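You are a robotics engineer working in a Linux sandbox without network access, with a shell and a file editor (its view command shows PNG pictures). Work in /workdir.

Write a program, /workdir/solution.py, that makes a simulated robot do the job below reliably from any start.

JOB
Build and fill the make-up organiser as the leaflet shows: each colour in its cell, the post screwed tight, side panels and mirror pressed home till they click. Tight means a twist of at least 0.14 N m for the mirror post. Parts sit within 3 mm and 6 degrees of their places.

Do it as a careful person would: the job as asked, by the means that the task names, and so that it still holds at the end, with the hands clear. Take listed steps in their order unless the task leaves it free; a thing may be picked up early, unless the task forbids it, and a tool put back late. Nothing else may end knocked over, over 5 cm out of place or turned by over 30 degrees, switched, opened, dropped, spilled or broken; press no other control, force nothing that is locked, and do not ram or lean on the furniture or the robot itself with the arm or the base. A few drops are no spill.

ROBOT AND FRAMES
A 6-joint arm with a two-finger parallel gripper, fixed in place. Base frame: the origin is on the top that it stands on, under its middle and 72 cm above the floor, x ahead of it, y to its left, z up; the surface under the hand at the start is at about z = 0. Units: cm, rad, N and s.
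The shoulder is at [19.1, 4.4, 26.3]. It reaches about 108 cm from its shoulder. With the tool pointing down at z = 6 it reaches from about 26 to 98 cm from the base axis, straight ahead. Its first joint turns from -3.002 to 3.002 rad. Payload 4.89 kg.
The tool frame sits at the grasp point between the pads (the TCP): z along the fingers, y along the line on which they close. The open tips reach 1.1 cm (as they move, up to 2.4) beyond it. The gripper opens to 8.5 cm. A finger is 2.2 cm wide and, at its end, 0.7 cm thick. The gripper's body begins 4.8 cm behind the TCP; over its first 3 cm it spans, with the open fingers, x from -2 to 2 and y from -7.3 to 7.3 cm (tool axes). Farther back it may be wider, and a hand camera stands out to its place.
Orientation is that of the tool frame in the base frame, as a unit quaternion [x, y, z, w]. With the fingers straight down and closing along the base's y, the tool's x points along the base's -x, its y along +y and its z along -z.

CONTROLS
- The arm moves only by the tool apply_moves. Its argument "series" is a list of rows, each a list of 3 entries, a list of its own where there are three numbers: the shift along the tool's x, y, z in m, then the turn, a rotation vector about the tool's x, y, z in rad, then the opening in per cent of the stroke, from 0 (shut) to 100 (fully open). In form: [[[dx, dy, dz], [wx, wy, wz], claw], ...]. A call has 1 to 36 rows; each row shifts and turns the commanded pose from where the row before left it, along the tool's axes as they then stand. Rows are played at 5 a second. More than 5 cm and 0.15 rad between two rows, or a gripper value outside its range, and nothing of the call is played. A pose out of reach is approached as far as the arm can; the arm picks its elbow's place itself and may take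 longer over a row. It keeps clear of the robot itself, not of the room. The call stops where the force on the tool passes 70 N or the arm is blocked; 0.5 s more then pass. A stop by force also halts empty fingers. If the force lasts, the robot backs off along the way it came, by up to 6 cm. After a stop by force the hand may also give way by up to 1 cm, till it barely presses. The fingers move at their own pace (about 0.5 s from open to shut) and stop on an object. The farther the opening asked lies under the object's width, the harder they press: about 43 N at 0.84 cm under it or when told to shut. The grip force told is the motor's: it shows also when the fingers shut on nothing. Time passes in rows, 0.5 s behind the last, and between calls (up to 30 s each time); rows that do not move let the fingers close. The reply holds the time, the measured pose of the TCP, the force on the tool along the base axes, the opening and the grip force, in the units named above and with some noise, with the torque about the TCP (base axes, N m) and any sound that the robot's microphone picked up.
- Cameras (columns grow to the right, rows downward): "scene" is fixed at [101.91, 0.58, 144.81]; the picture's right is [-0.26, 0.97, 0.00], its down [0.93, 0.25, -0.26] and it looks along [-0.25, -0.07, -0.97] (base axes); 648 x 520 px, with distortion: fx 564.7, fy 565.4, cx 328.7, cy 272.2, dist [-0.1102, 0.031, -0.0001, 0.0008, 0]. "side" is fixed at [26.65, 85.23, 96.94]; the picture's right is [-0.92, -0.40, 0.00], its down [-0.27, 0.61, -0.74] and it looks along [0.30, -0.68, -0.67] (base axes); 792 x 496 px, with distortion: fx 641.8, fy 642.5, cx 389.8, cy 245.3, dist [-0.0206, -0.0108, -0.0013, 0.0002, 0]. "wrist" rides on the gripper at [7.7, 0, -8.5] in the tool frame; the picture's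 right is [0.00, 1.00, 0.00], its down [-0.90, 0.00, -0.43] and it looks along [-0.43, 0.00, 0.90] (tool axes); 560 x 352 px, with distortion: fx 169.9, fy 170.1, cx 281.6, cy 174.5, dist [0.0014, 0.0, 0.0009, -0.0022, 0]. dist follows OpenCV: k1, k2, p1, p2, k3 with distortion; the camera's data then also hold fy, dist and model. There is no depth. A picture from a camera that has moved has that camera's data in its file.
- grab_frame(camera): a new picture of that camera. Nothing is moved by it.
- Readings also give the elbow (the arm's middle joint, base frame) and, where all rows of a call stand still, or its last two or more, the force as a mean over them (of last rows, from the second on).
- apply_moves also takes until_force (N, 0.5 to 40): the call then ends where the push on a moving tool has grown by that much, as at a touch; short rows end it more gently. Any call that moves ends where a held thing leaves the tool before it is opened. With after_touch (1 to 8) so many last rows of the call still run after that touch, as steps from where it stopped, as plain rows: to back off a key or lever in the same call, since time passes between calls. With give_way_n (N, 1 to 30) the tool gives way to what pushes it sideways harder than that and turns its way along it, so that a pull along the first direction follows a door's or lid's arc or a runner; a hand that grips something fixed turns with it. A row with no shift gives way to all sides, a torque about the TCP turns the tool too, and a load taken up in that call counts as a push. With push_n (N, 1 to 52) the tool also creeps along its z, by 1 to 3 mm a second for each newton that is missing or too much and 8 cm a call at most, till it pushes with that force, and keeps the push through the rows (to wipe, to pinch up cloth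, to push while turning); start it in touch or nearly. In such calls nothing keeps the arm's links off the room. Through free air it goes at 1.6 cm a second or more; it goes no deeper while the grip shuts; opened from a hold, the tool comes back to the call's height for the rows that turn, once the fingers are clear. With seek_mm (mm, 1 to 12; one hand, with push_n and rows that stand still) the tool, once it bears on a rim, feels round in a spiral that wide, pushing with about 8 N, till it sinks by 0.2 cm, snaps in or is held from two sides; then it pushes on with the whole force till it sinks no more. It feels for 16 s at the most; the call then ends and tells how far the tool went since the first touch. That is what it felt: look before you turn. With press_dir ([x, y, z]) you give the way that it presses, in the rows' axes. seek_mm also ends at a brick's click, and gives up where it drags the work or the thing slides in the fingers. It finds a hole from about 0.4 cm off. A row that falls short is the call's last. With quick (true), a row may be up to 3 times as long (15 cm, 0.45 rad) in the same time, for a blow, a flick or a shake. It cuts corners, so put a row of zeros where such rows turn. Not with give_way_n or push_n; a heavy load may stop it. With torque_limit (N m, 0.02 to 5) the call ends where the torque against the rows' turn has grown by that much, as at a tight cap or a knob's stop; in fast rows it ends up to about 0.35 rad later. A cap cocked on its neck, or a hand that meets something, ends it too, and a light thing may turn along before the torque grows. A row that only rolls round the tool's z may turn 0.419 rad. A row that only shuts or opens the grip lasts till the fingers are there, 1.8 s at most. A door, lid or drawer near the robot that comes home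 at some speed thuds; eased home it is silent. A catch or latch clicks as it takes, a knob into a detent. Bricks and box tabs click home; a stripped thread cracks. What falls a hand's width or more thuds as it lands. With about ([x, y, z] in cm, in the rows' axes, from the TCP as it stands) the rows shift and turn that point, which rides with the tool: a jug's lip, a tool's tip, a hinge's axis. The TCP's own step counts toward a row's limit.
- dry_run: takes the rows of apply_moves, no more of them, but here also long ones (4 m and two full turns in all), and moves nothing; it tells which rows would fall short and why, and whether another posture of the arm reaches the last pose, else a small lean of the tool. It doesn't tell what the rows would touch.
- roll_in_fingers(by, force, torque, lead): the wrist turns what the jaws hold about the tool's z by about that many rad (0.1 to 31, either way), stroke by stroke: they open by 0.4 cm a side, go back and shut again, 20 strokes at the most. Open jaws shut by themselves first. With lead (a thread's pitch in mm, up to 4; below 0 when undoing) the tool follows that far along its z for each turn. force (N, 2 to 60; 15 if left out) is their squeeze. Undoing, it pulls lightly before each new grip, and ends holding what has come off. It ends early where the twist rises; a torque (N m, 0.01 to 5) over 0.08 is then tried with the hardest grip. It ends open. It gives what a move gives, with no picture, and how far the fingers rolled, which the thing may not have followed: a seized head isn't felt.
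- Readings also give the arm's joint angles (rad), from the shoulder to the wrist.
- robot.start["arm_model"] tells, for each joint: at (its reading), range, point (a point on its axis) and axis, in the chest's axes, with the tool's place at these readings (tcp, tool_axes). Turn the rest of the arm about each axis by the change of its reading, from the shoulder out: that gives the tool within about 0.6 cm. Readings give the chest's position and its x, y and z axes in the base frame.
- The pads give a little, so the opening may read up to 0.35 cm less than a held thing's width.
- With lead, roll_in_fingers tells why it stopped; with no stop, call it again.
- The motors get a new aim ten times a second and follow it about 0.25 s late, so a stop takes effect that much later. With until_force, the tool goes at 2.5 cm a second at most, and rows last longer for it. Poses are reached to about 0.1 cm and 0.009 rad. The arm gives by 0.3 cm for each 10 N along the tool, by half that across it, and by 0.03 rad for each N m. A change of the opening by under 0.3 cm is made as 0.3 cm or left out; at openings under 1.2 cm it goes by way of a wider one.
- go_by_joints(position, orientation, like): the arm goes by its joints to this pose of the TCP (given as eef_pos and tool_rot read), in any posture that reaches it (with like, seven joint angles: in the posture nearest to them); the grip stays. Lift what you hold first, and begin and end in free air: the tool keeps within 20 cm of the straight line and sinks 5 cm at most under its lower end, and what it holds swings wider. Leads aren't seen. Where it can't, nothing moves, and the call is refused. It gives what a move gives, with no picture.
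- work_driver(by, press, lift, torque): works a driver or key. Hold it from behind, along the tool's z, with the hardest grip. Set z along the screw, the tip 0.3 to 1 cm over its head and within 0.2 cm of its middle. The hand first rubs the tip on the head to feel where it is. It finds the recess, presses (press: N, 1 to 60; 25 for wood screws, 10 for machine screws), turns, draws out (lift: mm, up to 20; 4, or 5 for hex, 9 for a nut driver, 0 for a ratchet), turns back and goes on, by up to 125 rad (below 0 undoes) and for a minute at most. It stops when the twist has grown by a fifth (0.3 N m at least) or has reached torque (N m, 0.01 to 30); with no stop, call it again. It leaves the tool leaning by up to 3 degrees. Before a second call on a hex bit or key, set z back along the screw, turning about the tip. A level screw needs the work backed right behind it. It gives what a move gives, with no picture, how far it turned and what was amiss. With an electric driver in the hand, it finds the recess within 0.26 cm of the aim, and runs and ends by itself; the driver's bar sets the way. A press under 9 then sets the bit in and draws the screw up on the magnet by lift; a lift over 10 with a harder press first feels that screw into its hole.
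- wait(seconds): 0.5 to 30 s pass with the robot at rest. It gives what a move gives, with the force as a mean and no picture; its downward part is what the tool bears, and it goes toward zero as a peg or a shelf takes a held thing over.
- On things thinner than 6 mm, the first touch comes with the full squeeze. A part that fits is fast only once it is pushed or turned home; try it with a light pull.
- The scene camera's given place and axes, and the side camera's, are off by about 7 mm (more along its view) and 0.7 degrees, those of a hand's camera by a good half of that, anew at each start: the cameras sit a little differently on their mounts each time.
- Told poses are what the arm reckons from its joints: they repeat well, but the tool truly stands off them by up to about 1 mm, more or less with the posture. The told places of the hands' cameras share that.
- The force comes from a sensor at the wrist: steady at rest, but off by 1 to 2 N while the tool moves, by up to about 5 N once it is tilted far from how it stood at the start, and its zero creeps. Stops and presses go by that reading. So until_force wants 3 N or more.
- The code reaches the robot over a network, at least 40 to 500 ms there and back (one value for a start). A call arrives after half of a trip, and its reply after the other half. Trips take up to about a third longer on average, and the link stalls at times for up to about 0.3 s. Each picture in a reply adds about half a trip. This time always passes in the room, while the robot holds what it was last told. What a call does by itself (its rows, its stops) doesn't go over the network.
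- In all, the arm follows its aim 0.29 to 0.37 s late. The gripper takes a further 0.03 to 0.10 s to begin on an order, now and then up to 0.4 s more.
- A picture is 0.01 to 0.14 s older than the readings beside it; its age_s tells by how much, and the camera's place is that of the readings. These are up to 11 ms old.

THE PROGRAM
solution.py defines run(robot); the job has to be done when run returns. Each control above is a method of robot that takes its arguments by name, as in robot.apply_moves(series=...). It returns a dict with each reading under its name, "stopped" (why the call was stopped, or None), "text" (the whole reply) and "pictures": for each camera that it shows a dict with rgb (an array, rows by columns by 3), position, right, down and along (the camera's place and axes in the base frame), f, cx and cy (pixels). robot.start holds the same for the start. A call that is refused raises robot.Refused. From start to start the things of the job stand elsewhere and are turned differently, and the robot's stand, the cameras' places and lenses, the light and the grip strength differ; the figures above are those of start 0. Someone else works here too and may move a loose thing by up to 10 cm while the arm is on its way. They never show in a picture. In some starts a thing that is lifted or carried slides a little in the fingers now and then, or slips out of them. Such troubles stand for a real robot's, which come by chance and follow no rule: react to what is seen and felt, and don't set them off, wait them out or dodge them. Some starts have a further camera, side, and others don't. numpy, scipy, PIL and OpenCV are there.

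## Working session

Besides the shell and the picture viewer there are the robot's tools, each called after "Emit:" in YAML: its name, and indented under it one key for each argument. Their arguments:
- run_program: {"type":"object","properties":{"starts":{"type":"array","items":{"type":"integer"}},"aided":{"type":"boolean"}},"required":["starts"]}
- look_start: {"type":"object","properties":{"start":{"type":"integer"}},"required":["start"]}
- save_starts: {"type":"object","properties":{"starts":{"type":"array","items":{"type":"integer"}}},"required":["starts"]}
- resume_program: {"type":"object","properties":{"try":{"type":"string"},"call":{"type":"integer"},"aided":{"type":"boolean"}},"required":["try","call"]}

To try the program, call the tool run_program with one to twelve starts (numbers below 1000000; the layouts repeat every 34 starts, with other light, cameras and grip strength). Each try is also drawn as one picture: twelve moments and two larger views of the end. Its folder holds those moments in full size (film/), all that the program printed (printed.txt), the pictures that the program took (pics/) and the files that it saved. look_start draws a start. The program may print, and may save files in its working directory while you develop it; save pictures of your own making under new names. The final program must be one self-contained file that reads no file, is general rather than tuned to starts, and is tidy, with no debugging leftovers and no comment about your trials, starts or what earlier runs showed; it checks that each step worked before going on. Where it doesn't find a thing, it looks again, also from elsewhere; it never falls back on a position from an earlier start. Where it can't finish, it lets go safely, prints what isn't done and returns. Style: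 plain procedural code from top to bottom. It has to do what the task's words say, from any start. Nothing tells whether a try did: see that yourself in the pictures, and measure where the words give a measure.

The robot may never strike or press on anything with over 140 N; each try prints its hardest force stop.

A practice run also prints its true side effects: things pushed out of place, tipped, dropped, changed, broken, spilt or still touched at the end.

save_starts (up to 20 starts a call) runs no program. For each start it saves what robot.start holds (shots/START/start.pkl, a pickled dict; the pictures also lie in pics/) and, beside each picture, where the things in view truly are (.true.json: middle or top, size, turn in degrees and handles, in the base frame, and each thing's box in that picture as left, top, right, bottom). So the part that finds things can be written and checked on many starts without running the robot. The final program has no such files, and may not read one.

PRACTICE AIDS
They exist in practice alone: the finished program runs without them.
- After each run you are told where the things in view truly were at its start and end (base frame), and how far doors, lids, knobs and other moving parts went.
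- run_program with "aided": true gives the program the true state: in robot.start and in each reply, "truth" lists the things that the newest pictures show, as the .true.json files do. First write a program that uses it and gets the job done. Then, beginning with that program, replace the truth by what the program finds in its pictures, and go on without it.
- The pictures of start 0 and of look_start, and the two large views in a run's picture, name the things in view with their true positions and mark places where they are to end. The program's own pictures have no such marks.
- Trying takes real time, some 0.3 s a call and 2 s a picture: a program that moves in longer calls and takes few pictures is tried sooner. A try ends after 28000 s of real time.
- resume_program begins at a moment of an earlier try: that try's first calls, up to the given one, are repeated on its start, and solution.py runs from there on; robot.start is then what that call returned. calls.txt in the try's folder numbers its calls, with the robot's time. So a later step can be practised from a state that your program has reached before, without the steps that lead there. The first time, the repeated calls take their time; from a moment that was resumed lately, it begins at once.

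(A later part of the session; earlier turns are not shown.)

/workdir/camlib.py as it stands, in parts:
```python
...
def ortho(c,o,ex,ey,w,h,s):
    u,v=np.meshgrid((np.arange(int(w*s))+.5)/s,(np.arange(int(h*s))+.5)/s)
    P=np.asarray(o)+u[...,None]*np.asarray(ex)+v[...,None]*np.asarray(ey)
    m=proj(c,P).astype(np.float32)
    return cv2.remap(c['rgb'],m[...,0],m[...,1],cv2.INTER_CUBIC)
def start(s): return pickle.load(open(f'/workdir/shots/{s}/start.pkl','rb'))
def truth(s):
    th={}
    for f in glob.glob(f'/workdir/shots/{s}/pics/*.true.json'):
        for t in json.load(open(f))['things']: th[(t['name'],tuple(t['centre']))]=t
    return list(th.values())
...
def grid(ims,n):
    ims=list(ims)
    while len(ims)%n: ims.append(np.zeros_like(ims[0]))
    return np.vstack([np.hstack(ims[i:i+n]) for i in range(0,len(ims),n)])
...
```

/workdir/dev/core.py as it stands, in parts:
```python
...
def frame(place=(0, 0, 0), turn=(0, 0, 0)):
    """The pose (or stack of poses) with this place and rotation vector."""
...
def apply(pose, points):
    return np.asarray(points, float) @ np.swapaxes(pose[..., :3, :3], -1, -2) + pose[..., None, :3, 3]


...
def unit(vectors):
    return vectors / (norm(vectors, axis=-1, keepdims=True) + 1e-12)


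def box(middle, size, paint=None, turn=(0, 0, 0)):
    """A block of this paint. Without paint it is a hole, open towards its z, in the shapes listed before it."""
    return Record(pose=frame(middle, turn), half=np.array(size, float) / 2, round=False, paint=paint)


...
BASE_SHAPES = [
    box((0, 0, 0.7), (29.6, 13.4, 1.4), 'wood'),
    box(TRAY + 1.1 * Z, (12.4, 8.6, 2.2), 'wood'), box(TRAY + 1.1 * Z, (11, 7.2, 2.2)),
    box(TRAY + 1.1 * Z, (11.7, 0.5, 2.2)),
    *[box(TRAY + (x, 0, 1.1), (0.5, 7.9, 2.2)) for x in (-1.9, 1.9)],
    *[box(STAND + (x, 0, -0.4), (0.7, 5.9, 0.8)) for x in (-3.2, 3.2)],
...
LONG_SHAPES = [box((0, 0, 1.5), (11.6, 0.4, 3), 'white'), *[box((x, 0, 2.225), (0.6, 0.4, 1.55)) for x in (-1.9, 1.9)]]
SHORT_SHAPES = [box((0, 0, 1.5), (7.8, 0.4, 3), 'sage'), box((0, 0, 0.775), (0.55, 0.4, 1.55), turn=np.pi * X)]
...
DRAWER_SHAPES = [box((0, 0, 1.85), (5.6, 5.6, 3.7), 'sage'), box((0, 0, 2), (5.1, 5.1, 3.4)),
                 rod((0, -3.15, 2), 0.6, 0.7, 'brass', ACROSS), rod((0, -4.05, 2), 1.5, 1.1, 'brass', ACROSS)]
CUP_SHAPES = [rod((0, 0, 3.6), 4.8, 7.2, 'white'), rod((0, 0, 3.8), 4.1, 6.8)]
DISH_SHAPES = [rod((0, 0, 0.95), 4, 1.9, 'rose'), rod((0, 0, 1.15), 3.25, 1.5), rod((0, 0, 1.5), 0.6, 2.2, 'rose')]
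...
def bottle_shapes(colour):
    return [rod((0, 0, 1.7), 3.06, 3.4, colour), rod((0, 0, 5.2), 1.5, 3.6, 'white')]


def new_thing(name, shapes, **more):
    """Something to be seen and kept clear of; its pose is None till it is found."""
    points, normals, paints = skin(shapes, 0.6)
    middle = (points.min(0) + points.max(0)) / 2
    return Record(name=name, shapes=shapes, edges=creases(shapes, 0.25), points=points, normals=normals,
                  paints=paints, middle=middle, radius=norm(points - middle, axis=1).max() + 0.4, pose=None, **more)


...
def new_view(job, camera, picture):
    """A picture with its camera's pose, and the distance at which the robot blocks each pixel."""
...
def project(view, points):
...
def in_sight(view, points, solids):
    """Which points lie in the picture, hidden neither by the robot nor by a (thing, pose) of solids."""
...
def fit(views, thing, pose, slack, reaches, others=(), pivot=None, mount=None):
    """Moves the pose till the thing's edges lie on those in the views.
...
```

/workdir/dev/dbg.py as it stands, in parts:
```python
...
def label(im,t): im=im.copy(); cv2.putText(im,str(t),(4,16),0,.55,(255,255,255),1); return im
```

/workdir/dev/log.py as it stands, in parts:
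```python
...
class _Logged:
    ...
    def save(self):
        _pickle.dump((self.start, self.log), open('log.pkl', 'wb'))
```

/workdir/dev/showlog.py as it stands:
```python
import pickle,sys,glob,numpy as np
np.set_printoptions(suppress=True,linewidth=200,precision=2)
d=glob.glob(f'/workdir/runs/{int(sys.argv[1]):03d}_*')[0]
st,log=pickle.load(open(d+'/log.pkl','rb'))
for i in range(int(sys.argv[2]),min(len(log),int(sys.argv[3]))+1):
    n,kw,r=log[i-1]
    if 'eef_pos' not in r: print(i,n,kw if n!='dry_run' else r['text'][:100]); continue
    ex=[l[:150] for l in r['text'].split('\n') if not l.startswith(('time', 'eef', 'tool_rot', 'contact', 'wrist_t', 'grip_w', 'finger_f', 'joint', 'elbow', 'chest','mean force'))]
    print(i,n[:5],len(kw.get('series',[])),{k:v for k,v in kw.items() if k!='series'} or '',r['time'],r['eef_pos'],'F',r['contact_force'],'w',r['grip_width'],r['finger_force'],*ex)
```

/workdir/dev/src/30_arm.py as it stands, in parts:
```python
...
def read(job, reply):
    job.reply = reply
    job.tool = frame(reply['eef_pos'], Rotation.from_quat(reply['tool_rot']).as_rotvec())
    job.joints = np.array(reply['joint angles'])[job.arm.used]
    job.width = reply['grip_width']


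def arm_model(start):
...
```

```bash
cd /workdir; cat camlib.py; cat dev/fake.py; ls shots/0 shots/0/pics; cat shots/0/pics/*scene*.true.json | head -c 2500
```

```text
import numpy as np, cv2, pickle, json, glob
def proj(c,P):
    P=np.asarray(P,float); d=P-np.asarray(c['position'])
    x=d@np.asarray(c['right']); y=d@np.asarray(c['down']); z=d@np.asarray(c['along'])
    x=x/z;y=y/z; k1,k2,p1,p2,k3=c['dist']; r=x*x+y*y
    f=1+r*(k1+r*(k2+r*k3))
    return np.stack([c['f']*(x*f+2*p1*x*y+p2*(r+2*x*x))+c['cx'], c['fy']*(y*f+p1*(r+2*y*y)+2*p2*x*y)+c['cy']],-1)
def ortho(c,o,ex,ey,w,h,s):
    u,v=np.meshgrid((np.arange(int(w*s))+.5)/s,(np.arange(int(h*s))+.5)/s)
    P=np.asarray(o)+u[...,None]*np.asarray(ex)+v[...,None]*np.asarray(ey)
    m=proj(c,P).astype(np.float32)
    return cv2.remap(c['rgb'],m[...,0],m[...,1],cv2.INTER_CUBIC)
def start(s): return pickle.load(open(f'/workdir/shots/{s}/start.pkl','rb'))
def truth(s):
    th={}
    for f in glob.glob(f'/workdir/shots/{s}/pics/*.true.json'):
        for t in json.load(open(f))['things']: th[(t['name'],tuple(t['centre']))]=t
    return list(th.values())
def save(p,rgb): cv2.imwrite(p,rgb[...,::-1])
def grid(ims,n):
    ims=list(ims)
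    while len(ims)%n: ims.append(np.zeros_like(ims[0]))
    return np.vstack([np.hstack(ims[i:i+n]) for i in range(0,len(ims),n)])
O9=np.array([60.1,-13.4,0]);EX=np.array([-1,1,0])/2**.5;EY=np.array([-1,-1,0])/2**.5;EZ=np.array([0,0,1.])
def orth9(p,u0,u1,v0,v1,z,s,ticks=True):
    im=ortho(p,O9+u0*EX+v1*EY+z*EZ,EX,-EY,u1-u0,v1-v0,s).copy()
    if ticks:
        for u in range(int(np.ceil(u0)),int(u1)+1):
            x=int((u-u0)*s); cv2.line(im,(x,0),(x,8),(255,255,255)); cv2.putText(im,str(u),(x-8,22),0,.45,(255,255,255))
        for v in range(int(np.ceil(v0)),int(v1)+1):
            y=int((v1-v)*s); cv2.line(im,(0,y),(8,y),(255,255,255)); cv2.putText(im,str(v),(10,y+4),0,.45,(255,255,255))
    return im
def plane9(p,o,ea,eb,a0,a1,b0,b1,s,gain=1.3):
    W=lambda q:q[0]*EX+q[1]*EY+q[2]*EZ
    ea=W(ea);eb=W(eb);o=O9+W(o)
    im=ortho(p,o+a0*ea+b1*eb,ea,-eb,a1-a0,b1-b0,s)
    im=np.clip(im*float(gain),0,255).astype(np.uint8)
    for u in range(int(np.ceil(a0)),int(a1)+1):
        x=int((u-a0)*s); cv2.line(im,(x,0),(x,8),(255,255,255)); cv2.putText(im,str(u),(x-8,22),0,.45,(255,255,255))
    for v in range(int(np.ceil(b0)),int(b1)+1):
        y=int((b1-v)*s); cv2.line(im,(0,y),(8,y),(255,255,255)); cv2.putText(im,str(v),(10,y+4),0,.45,(255,255,255))
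    return im
def zoom(p,x0,y0,w,h,s,gain=1.3):
    return cv2.resize(np.clip(p['rgb'][y0:y0+h,x0:x0+w]*float(gain),0,255).astype(np.uint8),None,fx=s,fy=s,interpolation=cv2.INTER_CUBIC)
# a kinematic stand-in, to catch slips of the pen before a real try
import sys; sys.path[:0]=['/workdir']
import solution as S, numpy as np, camlib
from scipy.spatial.transform import Rotation
class Fake:
    Refused=ValueError
    def __init__(s,n):
        s.start=camlib.start(n); s.T=S.frame(s.start['eef_pos'],Rotation.from_quat(s.start['tool_rot']).as_rotvec()); s.w=8.5; s.arm=S.arm_model(s.start)
    def r(s):
        d=dict(s.start); q,ok=S.solve_joints(s.arm,s.T[None]); d.update({'eef_pos':s.T[:3,3],'tool_rot':Rotation.from_matrix(s.T[:3,:3]).as_quat(),'grip_width':s.w,'joint angles':np.insert(q[0],2,0),'text':''}); d.pop('arm_model'); return d
    def apply_moves(s,series,**k):
        for a,b,c in series:
            assert np.linalg.norm(a)<=.05 and np.linalg.norm(b)<=.15 and 0<=c<=100,(a,b,c)
            s.T=s.T@S.frame(np.array(a)*100,b); s.w=c*.085
        return s.r()
    def grab_frame(s,camera):
        p=dict(s.start['pictures'][camera]); p['rgb']=p['rgb']*0; return {'pictures':{camera:p}}
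    def roll_in_fingers(s,**k): return s.r()
S.run(Fake(int(sys.argv[1])))
shots/0:
pics
start.pkl

shots/0/pics:
000_scene.json
000_scene.png
000_scene.true.json
000_side.json
000_side.png
000_side.true.json
000_wrist.json
000_wrist.png
000_wrist.true.json
{"time_s": 0.0, "things": [{"name": "organiser base", "centre": [60.4, -13.6, 1.8], "size": [29.6, 13.4, 3.6], "yaw": 133.0, "tilt": 0, "foot_top_z": [0.0, 3.6], "box": [258, 205, 379, 300]}, {"name": "long divider", "centre": [76.0, -40.6, 2.4], "size": [11.6, 0.4, 3.0], "yaw": 135.0, "tilt": 0, "foot_top_z": [0.9, 3.9], "box": [183, 269, 223, 293]}, {"name": "short divider", "centre": [87.3, -41.3, 2.4], "size": [7.8, 0.4, 3.0], "yaw": -135.0, "tilt": 0, "foot_top_z": [0.9, 3.9], "box": [179, 308, 196, 335]}, {"name": "short divider", "centre": [75.3, -29.3, 2.4], "size": [7.8, 0.4, 3.0], "yaw": -135.0, "tilt": 0, "foot_top_z": [0.9, 3.9], "box": [238, 275, 254, 303]}, {"name": "nail varnish bottle", "centre": [90.9, -25.8, 4.4], "size": [3.1, 3.1, 7.0], "yaw": 135.0, "tilt": 0, "foot_top_z": [0.9, 7.9], "box": [234, 344, 248, 357]}, {"name": "nail varnish bottle", "centre": [83.4, -37.5, 4.4], "size": [3.1, 3.1, 7.0], "yaw": 135.0, "tilt": 0, "foot_top_z": [0.9, 7.9], "box": [199, 304, 214, 318]}, {"name": "nail varnish bottle", "centre": [89.6, -20.6, 4.4], "size": [3.1, 3.1, 7.0], "yaw": 48.0, "tilt": 0, "foot_top_z": [0.9, 7.9], "box": [256, 344, 270, 357]}, {"name": "nail varnish bottle", "centre": [83.3, -24.7, 4.4], "size": [3.1, 3.1, 7.0], "yaw": 115.0, "tilt": 0, "foot_top_z": [0.9, 7.9], "box": [247, 316, 261, 329]}, {"name": "nail varnish bottle", "centre": [101.5, -40.0, 1.5], "size": [3.1, 3.1, 7.0], "yaw": -133.0, "tilt": 90, "foot_top_z": [-0.3, 3.3], "box": [163, 364, 191, 387]}, {"name": "nail varnish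 bottle", "centre": [84.7, -16.5, 4.4], "size": [3.1, 3.1, 7.0], "yaw": -138.0, "tilt": 0, "foot_top_z": [0.9, 7.9], "box": [277, 329, 289, 343]}, {"name": "top panel", "centre": [53.5, 10.3, 2.4], "size": [8.8, 5.8, 1.4], "yaw": -105.0, "tilt": 14, "foot_top_z": [0.6, 4.2], "box": [393, 231, 432, 265]}, {"name": "little drawer", "centre": [43.6, 25.6, 2.7], "size": [5.6, 7.4, 3.7], "yaw": 2.0, "tilt": 11, "foot_top_z": [0.0, 5.4], "box": [462, 214, 493, 240]}, {"name": "ring dish", "centre": [38.8, 10.1, 2.2], "size": [4.0, 4.0, 2.6], "yaw": 137.0, "tilt": 0, "foot_top_z": [0.9, 3.5], "box": [415, 190, 431, 206]}, {"name": "brush cup", "centre": [34.3, 16.4, 4.5], "size": [4.8, 4.8, 7.2], "yaw": -47.0, "tilt": 0, "foot_top_z": [0.9, 8.1], "box": [439, 171, 462, 198]}, {"name": "side panel", "centre": [46.6, 2.8, 3.8], "size": [0.6, 5.8, 5.8], "yaw": 137.0, "tilt": 0, "foot_top_z": [0.9, 6.7], "box": [384, 203, 399, 227]}, {"name": "side pan
```

View /workdir/start0/pics/000_scene.png

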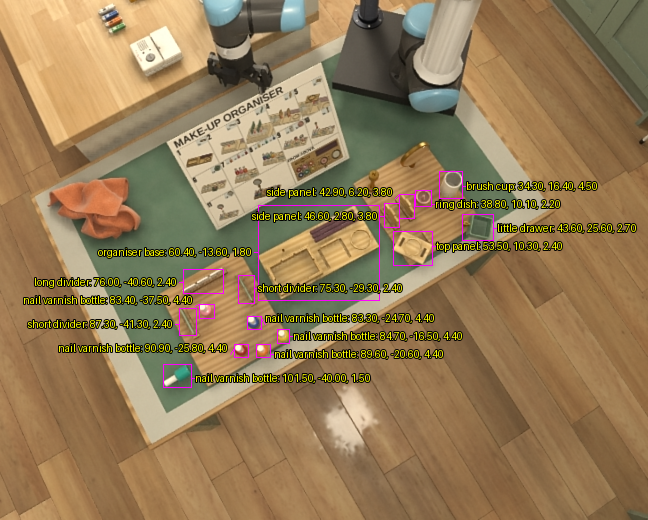

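```bash
cd /workdir; cat > dev/m1.py <<'E'
from dbg import *
ims=[]
for s in [0,1,3,5,7,9,10,12,14,15,16,17,21,22,23,26,27,30,31,33]:
    st=start(s); b=[t for t in truth(s) if t['name']=='organiser base'][0]
    a=np.radians(b['yaw']); ex=np.array([np.cos(a),np.sin(a),0]); ey=np.array([-np.sin(a),np.cos(a),0]); o=np.array(b['centre'])*(1,1,0)+(0,0,2)
    im=camlib.ortho(st['pictures']['scene'],o-58*ex+18*ey,ex,-ey,112,44,5.6)
    ims.append(label(im,s))
save('/tmp/a.png',grid(ims,3)[:,:,:])
print(grid(ims,3).shape)
E
cd dev; python m1.py
```

```text
(1722, 1881, 3)
```

View /tmp/a.png

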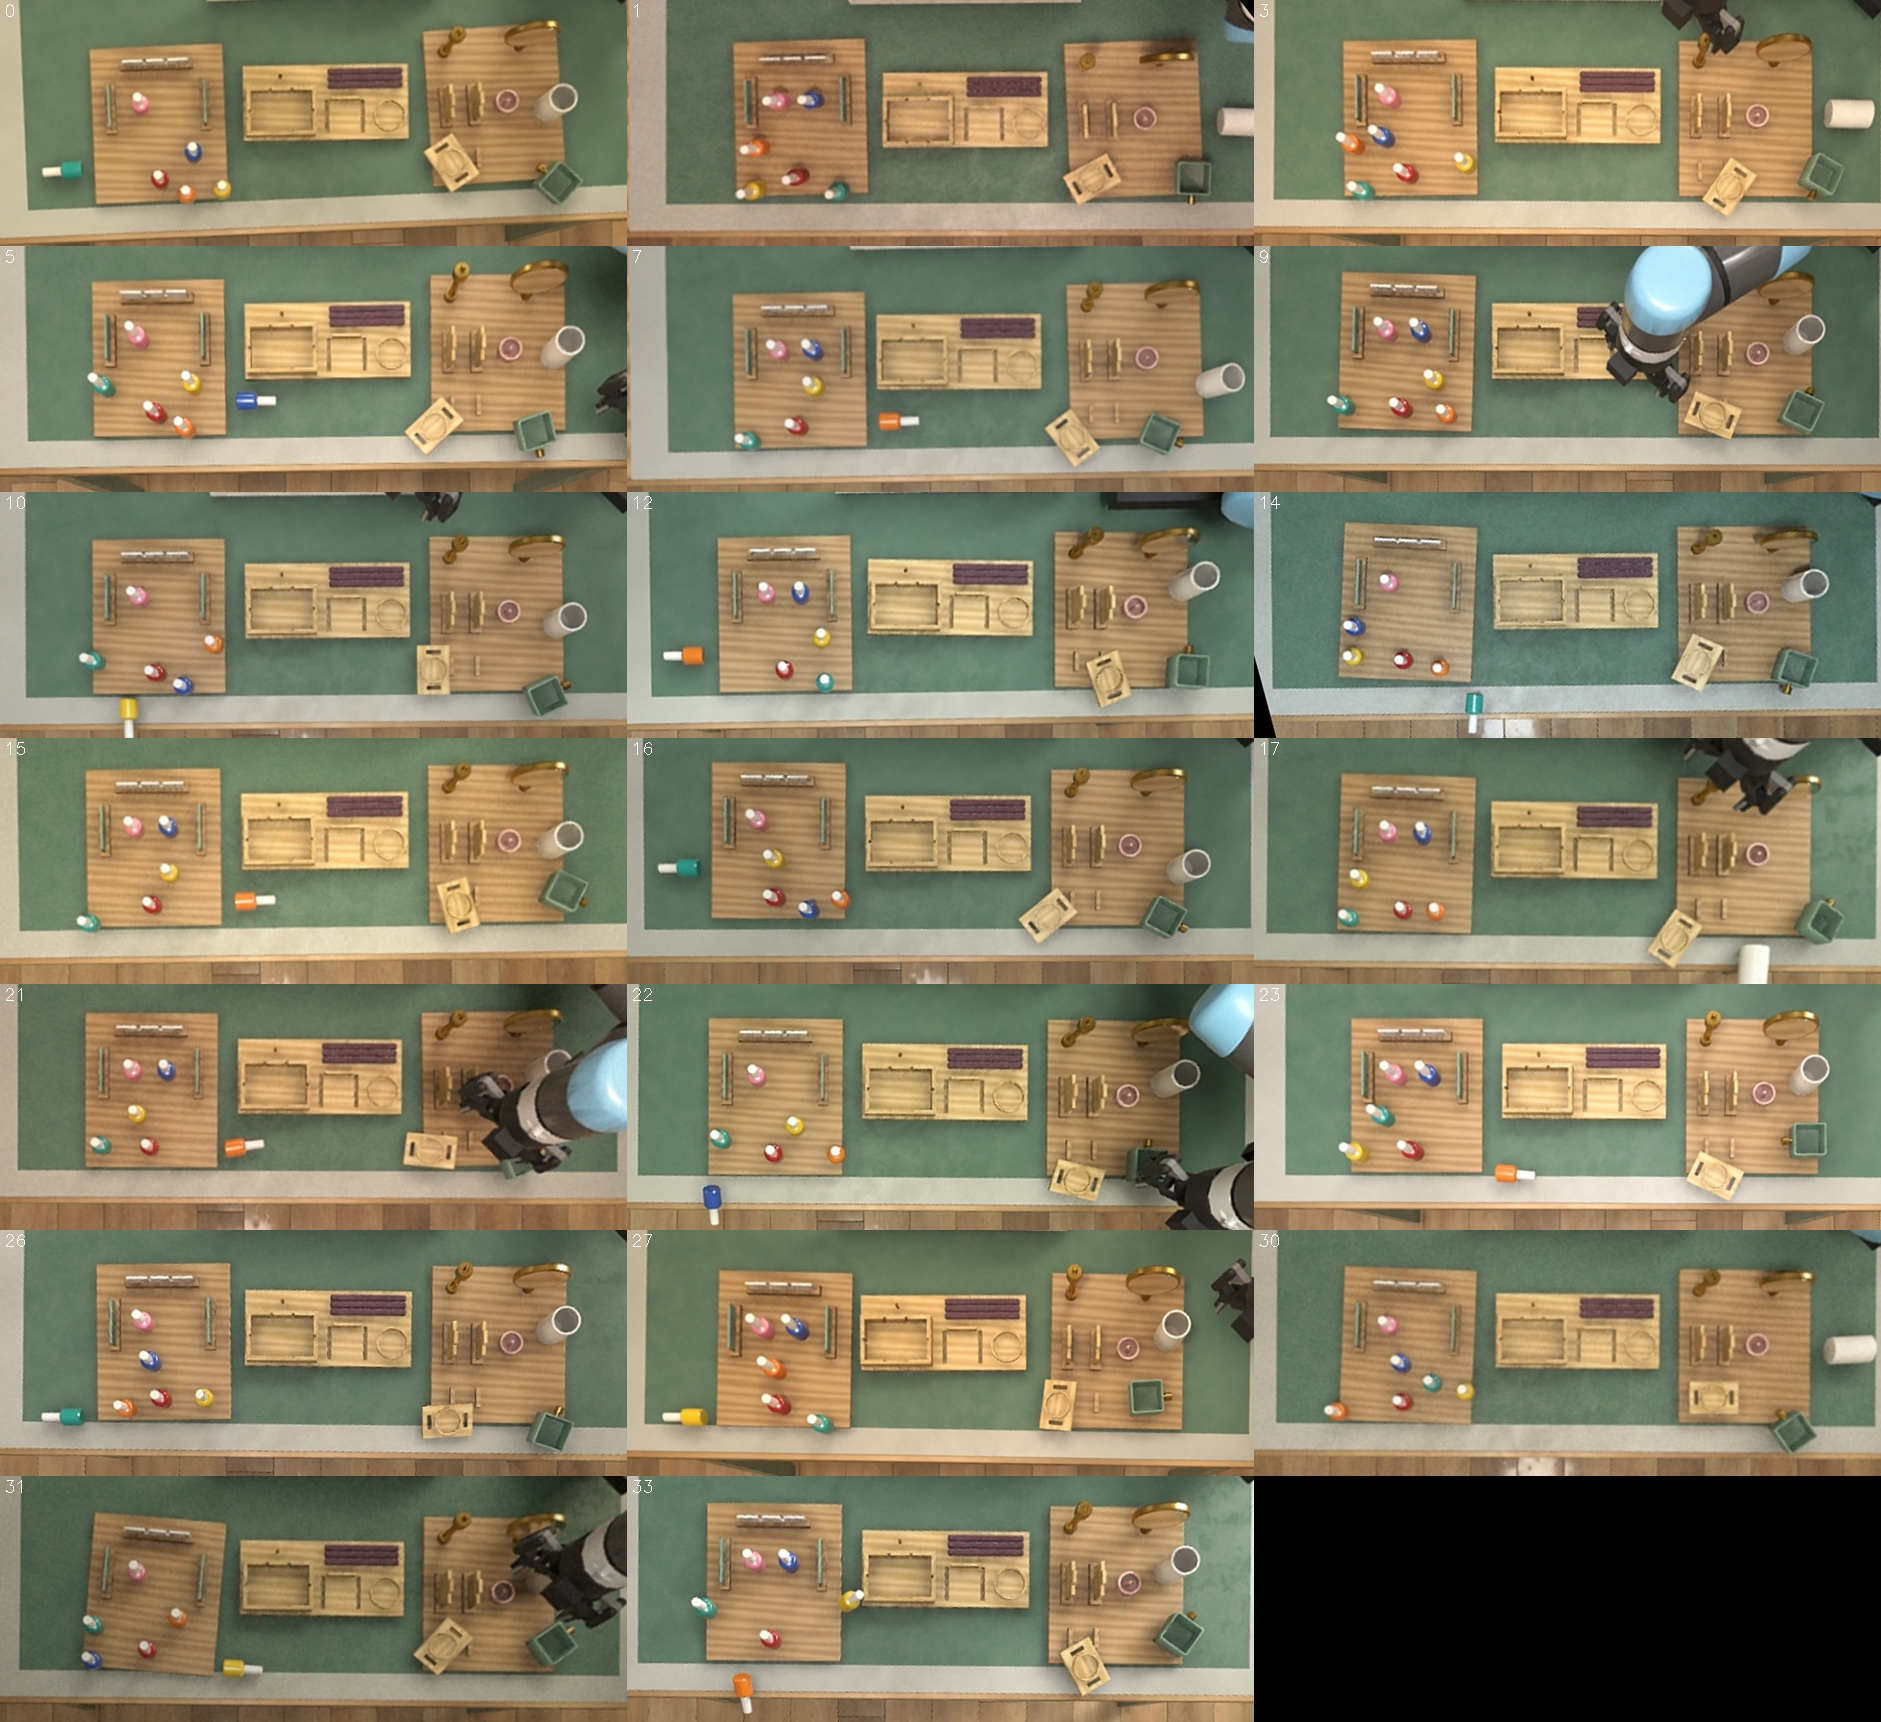

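```bash
cd /workdir/dev; cat > col2.py <<'E'
from dbg import *
import collections
def yawp(x,y,z,a): return frame((x,y,z),np.radians(a)*Z)
ROLLS=box((7,4.3,1.9),(13.4,3.7,1),'purple')
base=new_thing('base',BASE_SHAPES+[ROLLS])
def sample(v,t,p,others=[]):
    W=apply(p,t.points); N=t.normals@p[:3,:3].T; eye=v.pose[:3,3]
    ok=(np.sum(N*unit(eye-W),1)>.35)&in_sight(v,W,[(t,p)]+others)
    px=project(v,W[ok]).astype(np.float32)
    if not len(px): return []
    c=cv2.remap(v.soft,px[None],None,cv2.INTER_LINEAR)[0]
    return list(zip(t.paints[ok],N[ok][:,2]>.6,c))
def feat(c):
    l=np.log(np.asarray(c)+8); return np.stack([l[...,0]-l[...,1],l[...,2]-l[...,1],l.mean(-1)],-1)
if __name__=='__main__':
  S=collections.defaultdict(list); cal={}
  for s in range(34):
    if s==20: continue
    st=start(s); job=Record(arm=arm_model(st),mounts=dict(wrist=np.eye(4),scene=np.eye(4)),things={},held=None); read(job,st)
    v=new_view(job,'scene',st['pictures']['scene']); tr=truth(s)
    b=[t for t in tr if t['name']=='organiser base'][0]; B=yawp(*b['centre'][:2],0,b['yaw'])
    B,share=fit([v],base,B,[.02,.02,.02,1e-4,1e-4,.005],[10,8,6,4,3,2,2],mount=job.mounts['scene']); cal[s]=(job.mounts['scene'],B,share)
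    sm=sample(v,base,B); ref=np.median([c for p,u,c in sm if p=='wood' and u],0); f0=feat(ref)
    def add(sm,ren={}):
        d=collections.defaultdict(list)
        for p,u,c in sm: d[ren.get(p,p),bool(u)].append(c)
        for k,c in d.items():
            if len(c)>3: S[k].append(np.median(feat(c)-f0,0))
    add(sm)
    for t in tr:
        if t['tilt']: continue
        sh={'brush cup':CUP_SHAPES,'ring dish':DISH_SHAPES,'nail varnish bottle':bottle_shapes('b'),'little drawer':DRAWER_SHAPES,'short divider':SHORT_SHAPES,'long divider':LONG_SHAPES}.get(t['name'])
        if not sh: continue
        th=new_thing('x',sh); P=yawp(*t['centre'][:2],t['foot_top_z'][0],t['yaw'])
        if t['name']=='little drawer': P=P@frame((0,.9,0))
        P,sh_=fit([v],th,P,[.3,.3,.02,1e-4,1e-4,.01],[3,2,2])
        sm=sample(v,th,P); ren={}
        if t['name'].startswith('nail'):
            cs=[c for p,u,c in sm if p=='b']
            if len(cs)<4: continue
            r,g,bb=np.median(cs,0)/ref*(225,190,125)
            ren={'b':'blue' if bb>1.3*g else 'teal' if g>1.2*r else 'pink' if bb>.85*g and g>.5*r else 'red' if g<.42*r else 'yellow' if g>.72*r else 'orange','white':'cap'}
        add(sm,ren)
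    for name,pts in dict(mat=[(x,y,0) for x in np.arange(-12,12.) for y in (10,11,12,13,-13,-14)],grey=[(x,y,0) for x in np.arange(-20,20.) for y in (-19,-20)],board=[(x,y,.8) for x in np.arange(-36,-24.) for y in np.arange(-12,0.)]).items():
        px=project(v,apply(B,pts)).astype(np.float32); add([(name,True,c) for c in cv2.remap(v.soft,px[None],None,cv2.INTER_LINEAR)[0]])
    print(s,round(share,2),ref.round(),end=' | ')
  pickle.dump(cal,open('cal_scene.pkl','wb'))
  print()
  for k in sorted(S): a=np.array(S[k]); print(k,len(a),np.median(a,0).round(2),np.percentile(a,5,axis=0).round(2),np.percentile(a,95,axis=0).round(2))
E
python col2.py; ls /tmp/cal8.pkl; python showlog.py 8 490 577 | cut -c1-220 | head -100
```

```text
0 0.66 [198. 160. 100.] | 1 0.47 [197. 154. 105.] | 2 0.64 [207. 169. 115.] | 3 0.7 [234. 187. 120.] | 4 0.62 [205. 168. 110.] | 5 0.58 [225. 184. 123.] | 6 0.65 [191. 158. 102.] | 7 0.65 [195. 164. 116.] | 8 0.75 [216. 173. 110.] | 9 0.73 [208. 171. 116.] | 10 0.65 [197. 166. 117.] | 11 0.62 [189. 149.  97.] | 12 0.71 [210. 183. 131.] | 13 0.72 [202. 162. 107.] | 14 0.75 [190. 172. 130.] | 15 0.67 [230. 189. 123.] | 16 0.65 [196. 166. 114.] | 17 0.69 [191. 163. 109.] | 18 0.69 [190. 157. 105.] | 19 0.68 [209. 169. 113.] | 21 0.72 [205. 162. 107.] | 22 0.68 [207. 177. 117.] | 23 0.71 [238. 201. 142.] | 24 0.65 [198. 159. 101.] | 25 0.66 [213. 182. 126.] | 26 0.66 [197. 163. 112.] | 27 0.73 [223. 175. 112.] | 28 0.69 [194. 159. 106.] | 29 0.64 [203. 158. 106.] | 30 0.7 [201. 167. 113.] | 31 0.66 [164. 136.  89.] | 32 0.67 [212. 183. 128.] | 33 0.67 [197. 166. 115.] | 
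('blue', False) 7 [-0.09  0.56 -0.68] [-0.21  0.5  -0.73] [-0.06  0.65 -0.64]
('blue', True) 19 [-0.23  0.62 -0.4 ] [-0.27  0.57 -0.53] [-0.19  0.66 -0.3 ]
('board', True) 33 [ 0.05  0.02 -0.17] [ 0.04  0.01 -0.23] [ 0.06  0.04 -0.1 ]
('brass', False) 28 [ 0.05 -0.17 -0.66] [-0.13 -0.38 -0.9 ] [ 0.15  0.03 -0.25]
('brass', True) 52 [ 0.06 -0.18 -0.41] [-0.09 -0.26 -0.66] [ 0.09 -0.01 -0.26]
('cap', False) 78 [-0.09  0.28  0.08] [-0.18  0.15 -0.05] [-0.02  0.32  0.2 ]
('cap', True) 180 [-0.12  0.28  0.31] [-0.2   0.21  0.18] [-0.08  0.33  0.37]
('grey', True) 33 [-0.15  0.28  0.18] [-0.15  0.26  0.14] [-0.14  0.29  0.2 ]
('mat', True) 33 [-0.35  0.18 -0.37] [-0.36  0.17 -0.4 ] [-0.34  0.2  -0.35]
('orange', False) 11 [ 0.51  0.05 -0.79] [ 0.34 -0.43 -0.86] [ 0.66  0.11 -0.54]
('orange', True) 53 [ 0.44  0.16 -0.39] [ 0.24 -0.27 -0.65] [ 0.58  0.24 -0.2 ]
('pink', False) 22 [ 0.34  0.34 -0.37] [-0.1   0.31 -0.72] [ 0.35  0.61 -0.27]
('pink', True) 43 [ 0.2   0.38 -0.  ] [-0.22  0.36 -0.42] [0.23 0.63 0.09]
('purple', False) 4 [ 0.02  0.12 -0.31] [ 0.01  0.11 -0.67] [ 0.13  0.19 -0.29]
('purple', True) 33 [ 0.12  0.4  -0.57] [ 0.11  0.36 -0.59] [ 0.14  0.42 -0.54]
('red', False) 2 [ 0.54  0.03 -0.81] [ 0.52  0.03 -0.84] [ 0.56  0.03 -0.79]
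('red', True) 4 [ 0.59  0.2  -0.64] [ 0.53  0.19 -0.69] [ 0.62  0.23 -0.62]
('rose', False) 22 [ 0.14  0.23 -0.41] [ 0.13  0.22 -0.58] [ 0.16  0.25 -0.28]
('rose', True) 33 [ 0.07  0.25 -0.09] [ 0.04  0.21 -0.37] [0.1  0.26 0.02]
('sage', False) 22 [-0.15  0.1  -0.56] [-0.36  0.03 -0.68] [-0.01  0.17 -0.41]
('sage', True) 86 [-0.18  0.16 -0.19] [-0.33  0.09 -0.61] [-0.13  0.2  -0.09]
('teal', False) 14 [-0.5   0.18 -0.55] [-0.62  0.13 -0.64] [-0.46  0.25 -0.46]
('teal', True) 28 [-0.6   0.23 -0.32] [-0.69  0.2  -0.38] [-0.49  0.25 -0.25]
('white', False) 38 [-0.1   0.24 -0.25] [-0.12  0.15 -0.43] [-0.02  0.26 -0.17]
('white', True) 59 [-0.11  0.26  0.16] [-0.16  0.23 -0.01] [-0.08  0.29  0.24]
('wood', False) 7 [ 0.03 -0.09 -0.4 ] [ 0.02 -0.14 -0.47] [ 0.07 -0.04 -0.1 ]
('wood', True) 33 [-0.  0. -0.] [-0.  0. -0.] [0.   0.01 0.  ]
('yellow', False) 11 [ 0.06 -0.61 -0.43] [-0.1  -0.71 -0.53] [0.1  0.24 0.28]
('yellow', True) 33 [ 0.   -0.38 -0.15] [-0.11 -0.48 -0.38] [ 0.04  0.13 -0.07]
/tmp/cal8.pkl
490 apply 1  572.8 [59.41, -9.29, 10.81] F [-0.5, -0.3, -0.2] w 3.84 28.5
491 apply 1  573.7 [59.28, -9.33, 10.78] F [-0.3, 0.1, 0.0] w 3.84 29.3
492 apply 1  574.6 [59.39, -9.28, 10.75] F [-0.6, 0.4, -0.4] w 3.84 28.9
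493 apply 1  575.5 [59.38, -9.28, 10.85] F [0.1, -0.2, -0.6] w 3.84 29.1
494 apply 1  576.4 [59.37, -9.28, 10.84] F [-0.3, -0.1, -0.2] w 3.84 29.4
495 apply 1  577.3 [59.36, -9.39, 10.85] F [0.0, -0.4, -0.1] w 3.84 28.5
496 apply 6 {'until_force': 4} 579.2 [59.33, -9.39, 9.85] F [-0.5, 0.5, 1.0] w 3.84 28.9 stopped in row 6: the force on the tool changed by as much as was asked; the commanded pose now lies on the row's line, as far alon
497 apply 1  580.1 [59.33, -9.39, 9.84] F [-0.3, 0.7, 0.2] w 4.81 0.0
498 apply 5  581.9 [59.29, -9.39, 16.83] F [-0.5, 0.1, -1.0] w 4.81 0.1
499 apply 1  583.0 [59.29, -9.39, 16.82] F [-0.6, 0.1, -1.3] w 8.48 0.1
500 grab_frame {'camera': 'wrist'}
501 apply 9  585.7 [36.71, -7.56, 17.9] F [-0.7, -0.3, -0.1] w 4.87 0.1
502 grab_frame {'camera': 'wrist'}
503 apply 3  587.2 [39.19, -3.2, 16.96] F [-0.4, -0.5, 0.1] w 4.87 0.0
504 grab_frame {'camera': 'wrist'}
505 apply 1  588.5 [39.17, -3.23, 16.86] F [-0.7, -0.3, -0.3] w 3.8 0.1
506 apply 3  589.8 [39.41, -3.37, 13.43] F [-0.6, 0.0, 0.1] w 3.8 0.1
507 apply 1  590.7 [39.41, -3.37, 13.45] F [-0.6, 0.1, -0.1] w 3.8 0.2
508 apply 1  591.6 [39.47, -3.27, 13.43] F [-1.1, 0.1, -0.3] w 3.8 0.0
509 apply 1  592.5 [39.5, -3.31, 13.54] F [-1.1, 0.5, -0.2] w 3.8 0.1
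510 apply 1  593.4 [39.39, -3.24, 13.55] F [-0.5, 0.2, 0.2] w 3.8 0.0
511 apply 1  594.3 [39.51, -3.18, 13.46] F [-0.6, 0.0, 0.3] w 3.8 0.0
512 apply 1  595.2 [39.45, -3.26, 13.52] F [-0.8, 0.0, 0.4] w 3.8 0.1
513 apply 5 {'until_force': 6} 596.9 [39.44, -3.27, 11.04] F [-0.8, 0.1, -0.4] w 3.8 0.2
514 apply 1  598.0 [39.44, -3.27, 11.05] F [-0.9, 0.1, -0.1] w 2.56 32.3
515 apply 1  598.9 [39.44, -3.27, 11.05] F [-0.9, 0.1, 0.1] w 2.56 33.0
516 apply 4  600.4 [39.41, -3.23, 13.01] F [-1.3, -0.4, -1.5] w 2.56 32.2
517 apply 3  601.7 [39.42, -3.24, 17.0] F [-0.6, -0.3, -1.5] w 2.56 33.3
518 grab_frame {'camera': 'wrist'}
519 apply 12  605.1 [62.54, -22.52, 15.38] F [-0.3, 0.1, -0.5] w 2.56 32.7
520 grab_frame {'camera': 'wrist'}
521 apply 2  606.4 [62.56, -22.52, 13.71] F [-0.4, 0.5, -0.7] w 2.56 32.7
522 apply 1  607.3 [62.56, -22.52, 13.71] F [-0.4, 0.4, -0.6] w 2.56 33.1
523 apply 1  608.2 [62.44, -22.47, 13.59] F [-0.7, 0.2, -0.2] w 2.56 32.9
524 apply 1  609.1 [62.61, -22.44, 13.63] F [-0.5, 0.1, -0.7] w 2.56 32.9
525 apply 1  610.0 [62.54, -22.53, 13.61] F [-0.8, 0.3, -0.5] w 2.56 32.9
526 apply 1  610.9 [62.45, -22.48, 13.68] F [-1.0, 0.7, -1.2] w 2.56 32.9
527 apply 1  611.8 [62.54, -22.53, 13.63] F [-0.4, 0.3, -1.2] w 2.56 32.5
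528 apply 1  612.7 [62.61, -22.44, 13.62] F [-0.5, 0.1, -0.9] w 2.56 32.4
529 apply 1  613.6 [62.47, -22.48, 13.63] F [-0.3, 0.0, -1.2] w 2.56 33.0
530 apply 1  614.5 [62.48, -22.47, 13.59] F [-0.7, 0.3, -0.6] w 2.56 33.0
531 apply 9 {'until_force': 4} 616.6 [62.5, -22.48, 12.75] F [0.1, 0.3, 0.7] w 2.56 32.8 stopped in row 7: the force on the tool changed by as much as was asked; the commanded pose now lies on the row's line, as far alon
532 roll_ 0 {'by': 20, 'force': 20, 'torque': 0.2, 'lead': 1} 680.1 [62.54, -22.47, 12.4] F [-0.8, 0.4, -0.5] w 3.89 0.1 fingers rolled: 18.5 strokes: 7
533 roll_ 0 {'by': 20, 'force': 20, 'torque': 0.2, 'lead': 1} 726.8 [62.56, -22.51, 12.22] F [-0.6, 0.4, 0.0] w 3.89 0.0 fingers rolled: 8.447 strokes: 5 stopped: the twist at the wrist rose to the torque asked for
534 apply 1  727.9 [62.55, -22.51, 12.22] F [-0.7, 0.2, 0.0] w 3.19 0.1
535 apply 5  729.6 [62.53, -22.49, 19.21] F [0.0, 0.6, -1.2] w 3.19 0.0
536 apply 1  731.0 [62.53, -22.49, 19.19] F [-0.4, 0.8, -0.9] w 8.53 0.1
537 grab_frame {'camera': 'wrist'}
538 apply 15  734.7 [27.73, 1.68, 20.18] F [-0.5, 0.0, 0.4] w 3.53 0.1 out of reach, approached as far as the arm can: row 14 (row 14: the arm would meet the robot's body; short by 2.6 cm and 0.087 rad)
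539 grab_frame {'camera': 'wrist'}
540 apply 3  736.2 [31.62, 4.96, 19.2] F [-1.2, 0.5, -0.4] w 3.53 0.0
541 grab_frame {'camera': 'wrist'}
542 apply 1  737.4 [31.62, 4.95, 19.2] F [-1.1, 0.7, -0.3] w 2.44 0.1
543 apply 3  738.7 [31.63, 4.9, 15.73] F [-0.9, 0.5, -0.2] w 2.44 0.1
544 apply 1  739.6 [31.63, 4.9, 15.75] F [-0.7, 0.6, -0.2] w 2.44 0.1
545 apply 1  740.5 [30.53, 5.75, 14.7] F [-0.7, 0.3, 0.6] w 2.44 0.1
546 apply 1  741.4 [30.04, 6.14, 14.28] F [-0.5, 0.2, 0.9] w 2.44 0.0
547 apply 1  742.3 [29.82, 6.21, 14.19] F [0.2, -1.0, 0.3] w 2.44 0.0
548 apply 1  743.2 [29.79, 6.37, 14.09] F [-0.5, -0.6, -0.2] w 2.44 0.0
549 apply 1  744.1 [29.75, 6.26, 13.99] F [-0.5, 0.0, 0.0] w 2.44 0.1
550 apply 1  745.0 [29.8, 6.35, 14.06] F [-0.2, 0.0, -0.3] w 2.44 0.0
551 apply 1  745.9 [29.8, 6.35, 14.05] F [-0.4, 0.2, -0.3] w 2.44 0.0
552 apply 1  746.8 [29.8, 6.35, 14.05] F [-0.4, 0.3, -0.3] w 2.44 0.1
553 apply 5 {'until_force': 6} 748.1 [29.7, 6.39, 13.19] F [-1.4, 0.1, 0.3] w 2.44 0.0 out of reach, approached as far as the arm can: row 3 (row 3: the arm would meet the robot's body; short by 0.5 cm and 0.0 rad)
554 apply 1  749.2 [29.69, 6.4, 13.19] F [-1.5, 0.1, 0.9] w 1.2 33.1
555 apply 1  750.1 [29.69, 6.4, 13.19] F [-1.4, 0.2, 0.7] w 1.2 33.4
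556 apply 5  751.9 [29.67, 6.41, 15.27] F [-0.7, 0.7, -1.7] w 1.2 32.7
557 apply 3  753.1 [29.73, 6.39, 19.21] F [-0.9, 0.2, -2.1] w 1.2 32.6
558 grab_frame {'camera': 'wrist'}
559 apply 14  756.9 [62.34, -22.5, 28.77] F [-0.8, 0.0, -1.1] w 1.2 32.7
560 grab_frame {'camera': 'wrist'}
561 apply 2  758.2 [62.35, -22.48, 27.08] F [-0.6, 0.5, -0.5] w 1.2 33.7
562 apply 1  759.1 [62.34, -22.47, 27.1] F [-0.6, 0.6, -0.6] w 1.2 33.3
563 apply 1  760.0 [62.32, -22.47, 25.97] F [-0.3, 0.0, -1.5] w 1.2 32.5
564 apply 1  760.9 [62.38, -22.38, 25.66] F [-1.2, -0.2, -0.9] w 1.2 33.0
565 apply 1  761.8 [62.5, -22.45, 25.39] F [-0.9, -0.3, -1.0] w 1.2 33.8
566 apply 1  762.7 [62.39, -22.38, 25.37] F [-0.7, 0.6, -1.6] w 1.2 32.7
567 apply 1  763.6 [62.43, -22.52, 25.29] F [-0.3, 0.8, -1.2] w 1.2 32.6
568 apply 1  764.5 [62.47, -22.4, 25.29] F [-0.7, 0.1, -1.2] w 1.2 33.3
569 apply 1  765.4 [62.43, -22.5, 25.27] F [-0.5, 0.4, -0.9] w 1.2 32.9
570 apply 1  766.3 [62.43, -22.5, 25.34] F [-0.2, 0.5, -1.3] w 1.2 32.9
571 apply 10 {'until_force': 4} 769.0 [62.49, -22.44, 23.5] F [-0.3, 0.3, -0.6] w 1.2 32.5
572 apply 3 {'push_n': 40} 770.3 [62.57, -22.51, 23.19] F [-4.5, 2.8, 29.1] w 1.2 32.8 heard: snap
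573 apply 3  771.6 [62.57, -22.51, 23.19] F [-4.4, 2.8, 29.1] w 1.2 33.1
574 apply 1  773.9 [62.55, -22.49, 23.19] F [-1.0, 0.2, 0.2] w 1.85 0.0
575 apply 5  775.6 [62.47, -22.44, 28.78] F [-0.5, 0.1, -0.8] w 1.85 0.2
576 apply 1  776.9 [62.47, -22.44, 28.83] F [-0.3, 0.1, -0.9] w 8.53 0.1
577 grab_frame {'camera': 'wrist'}
```

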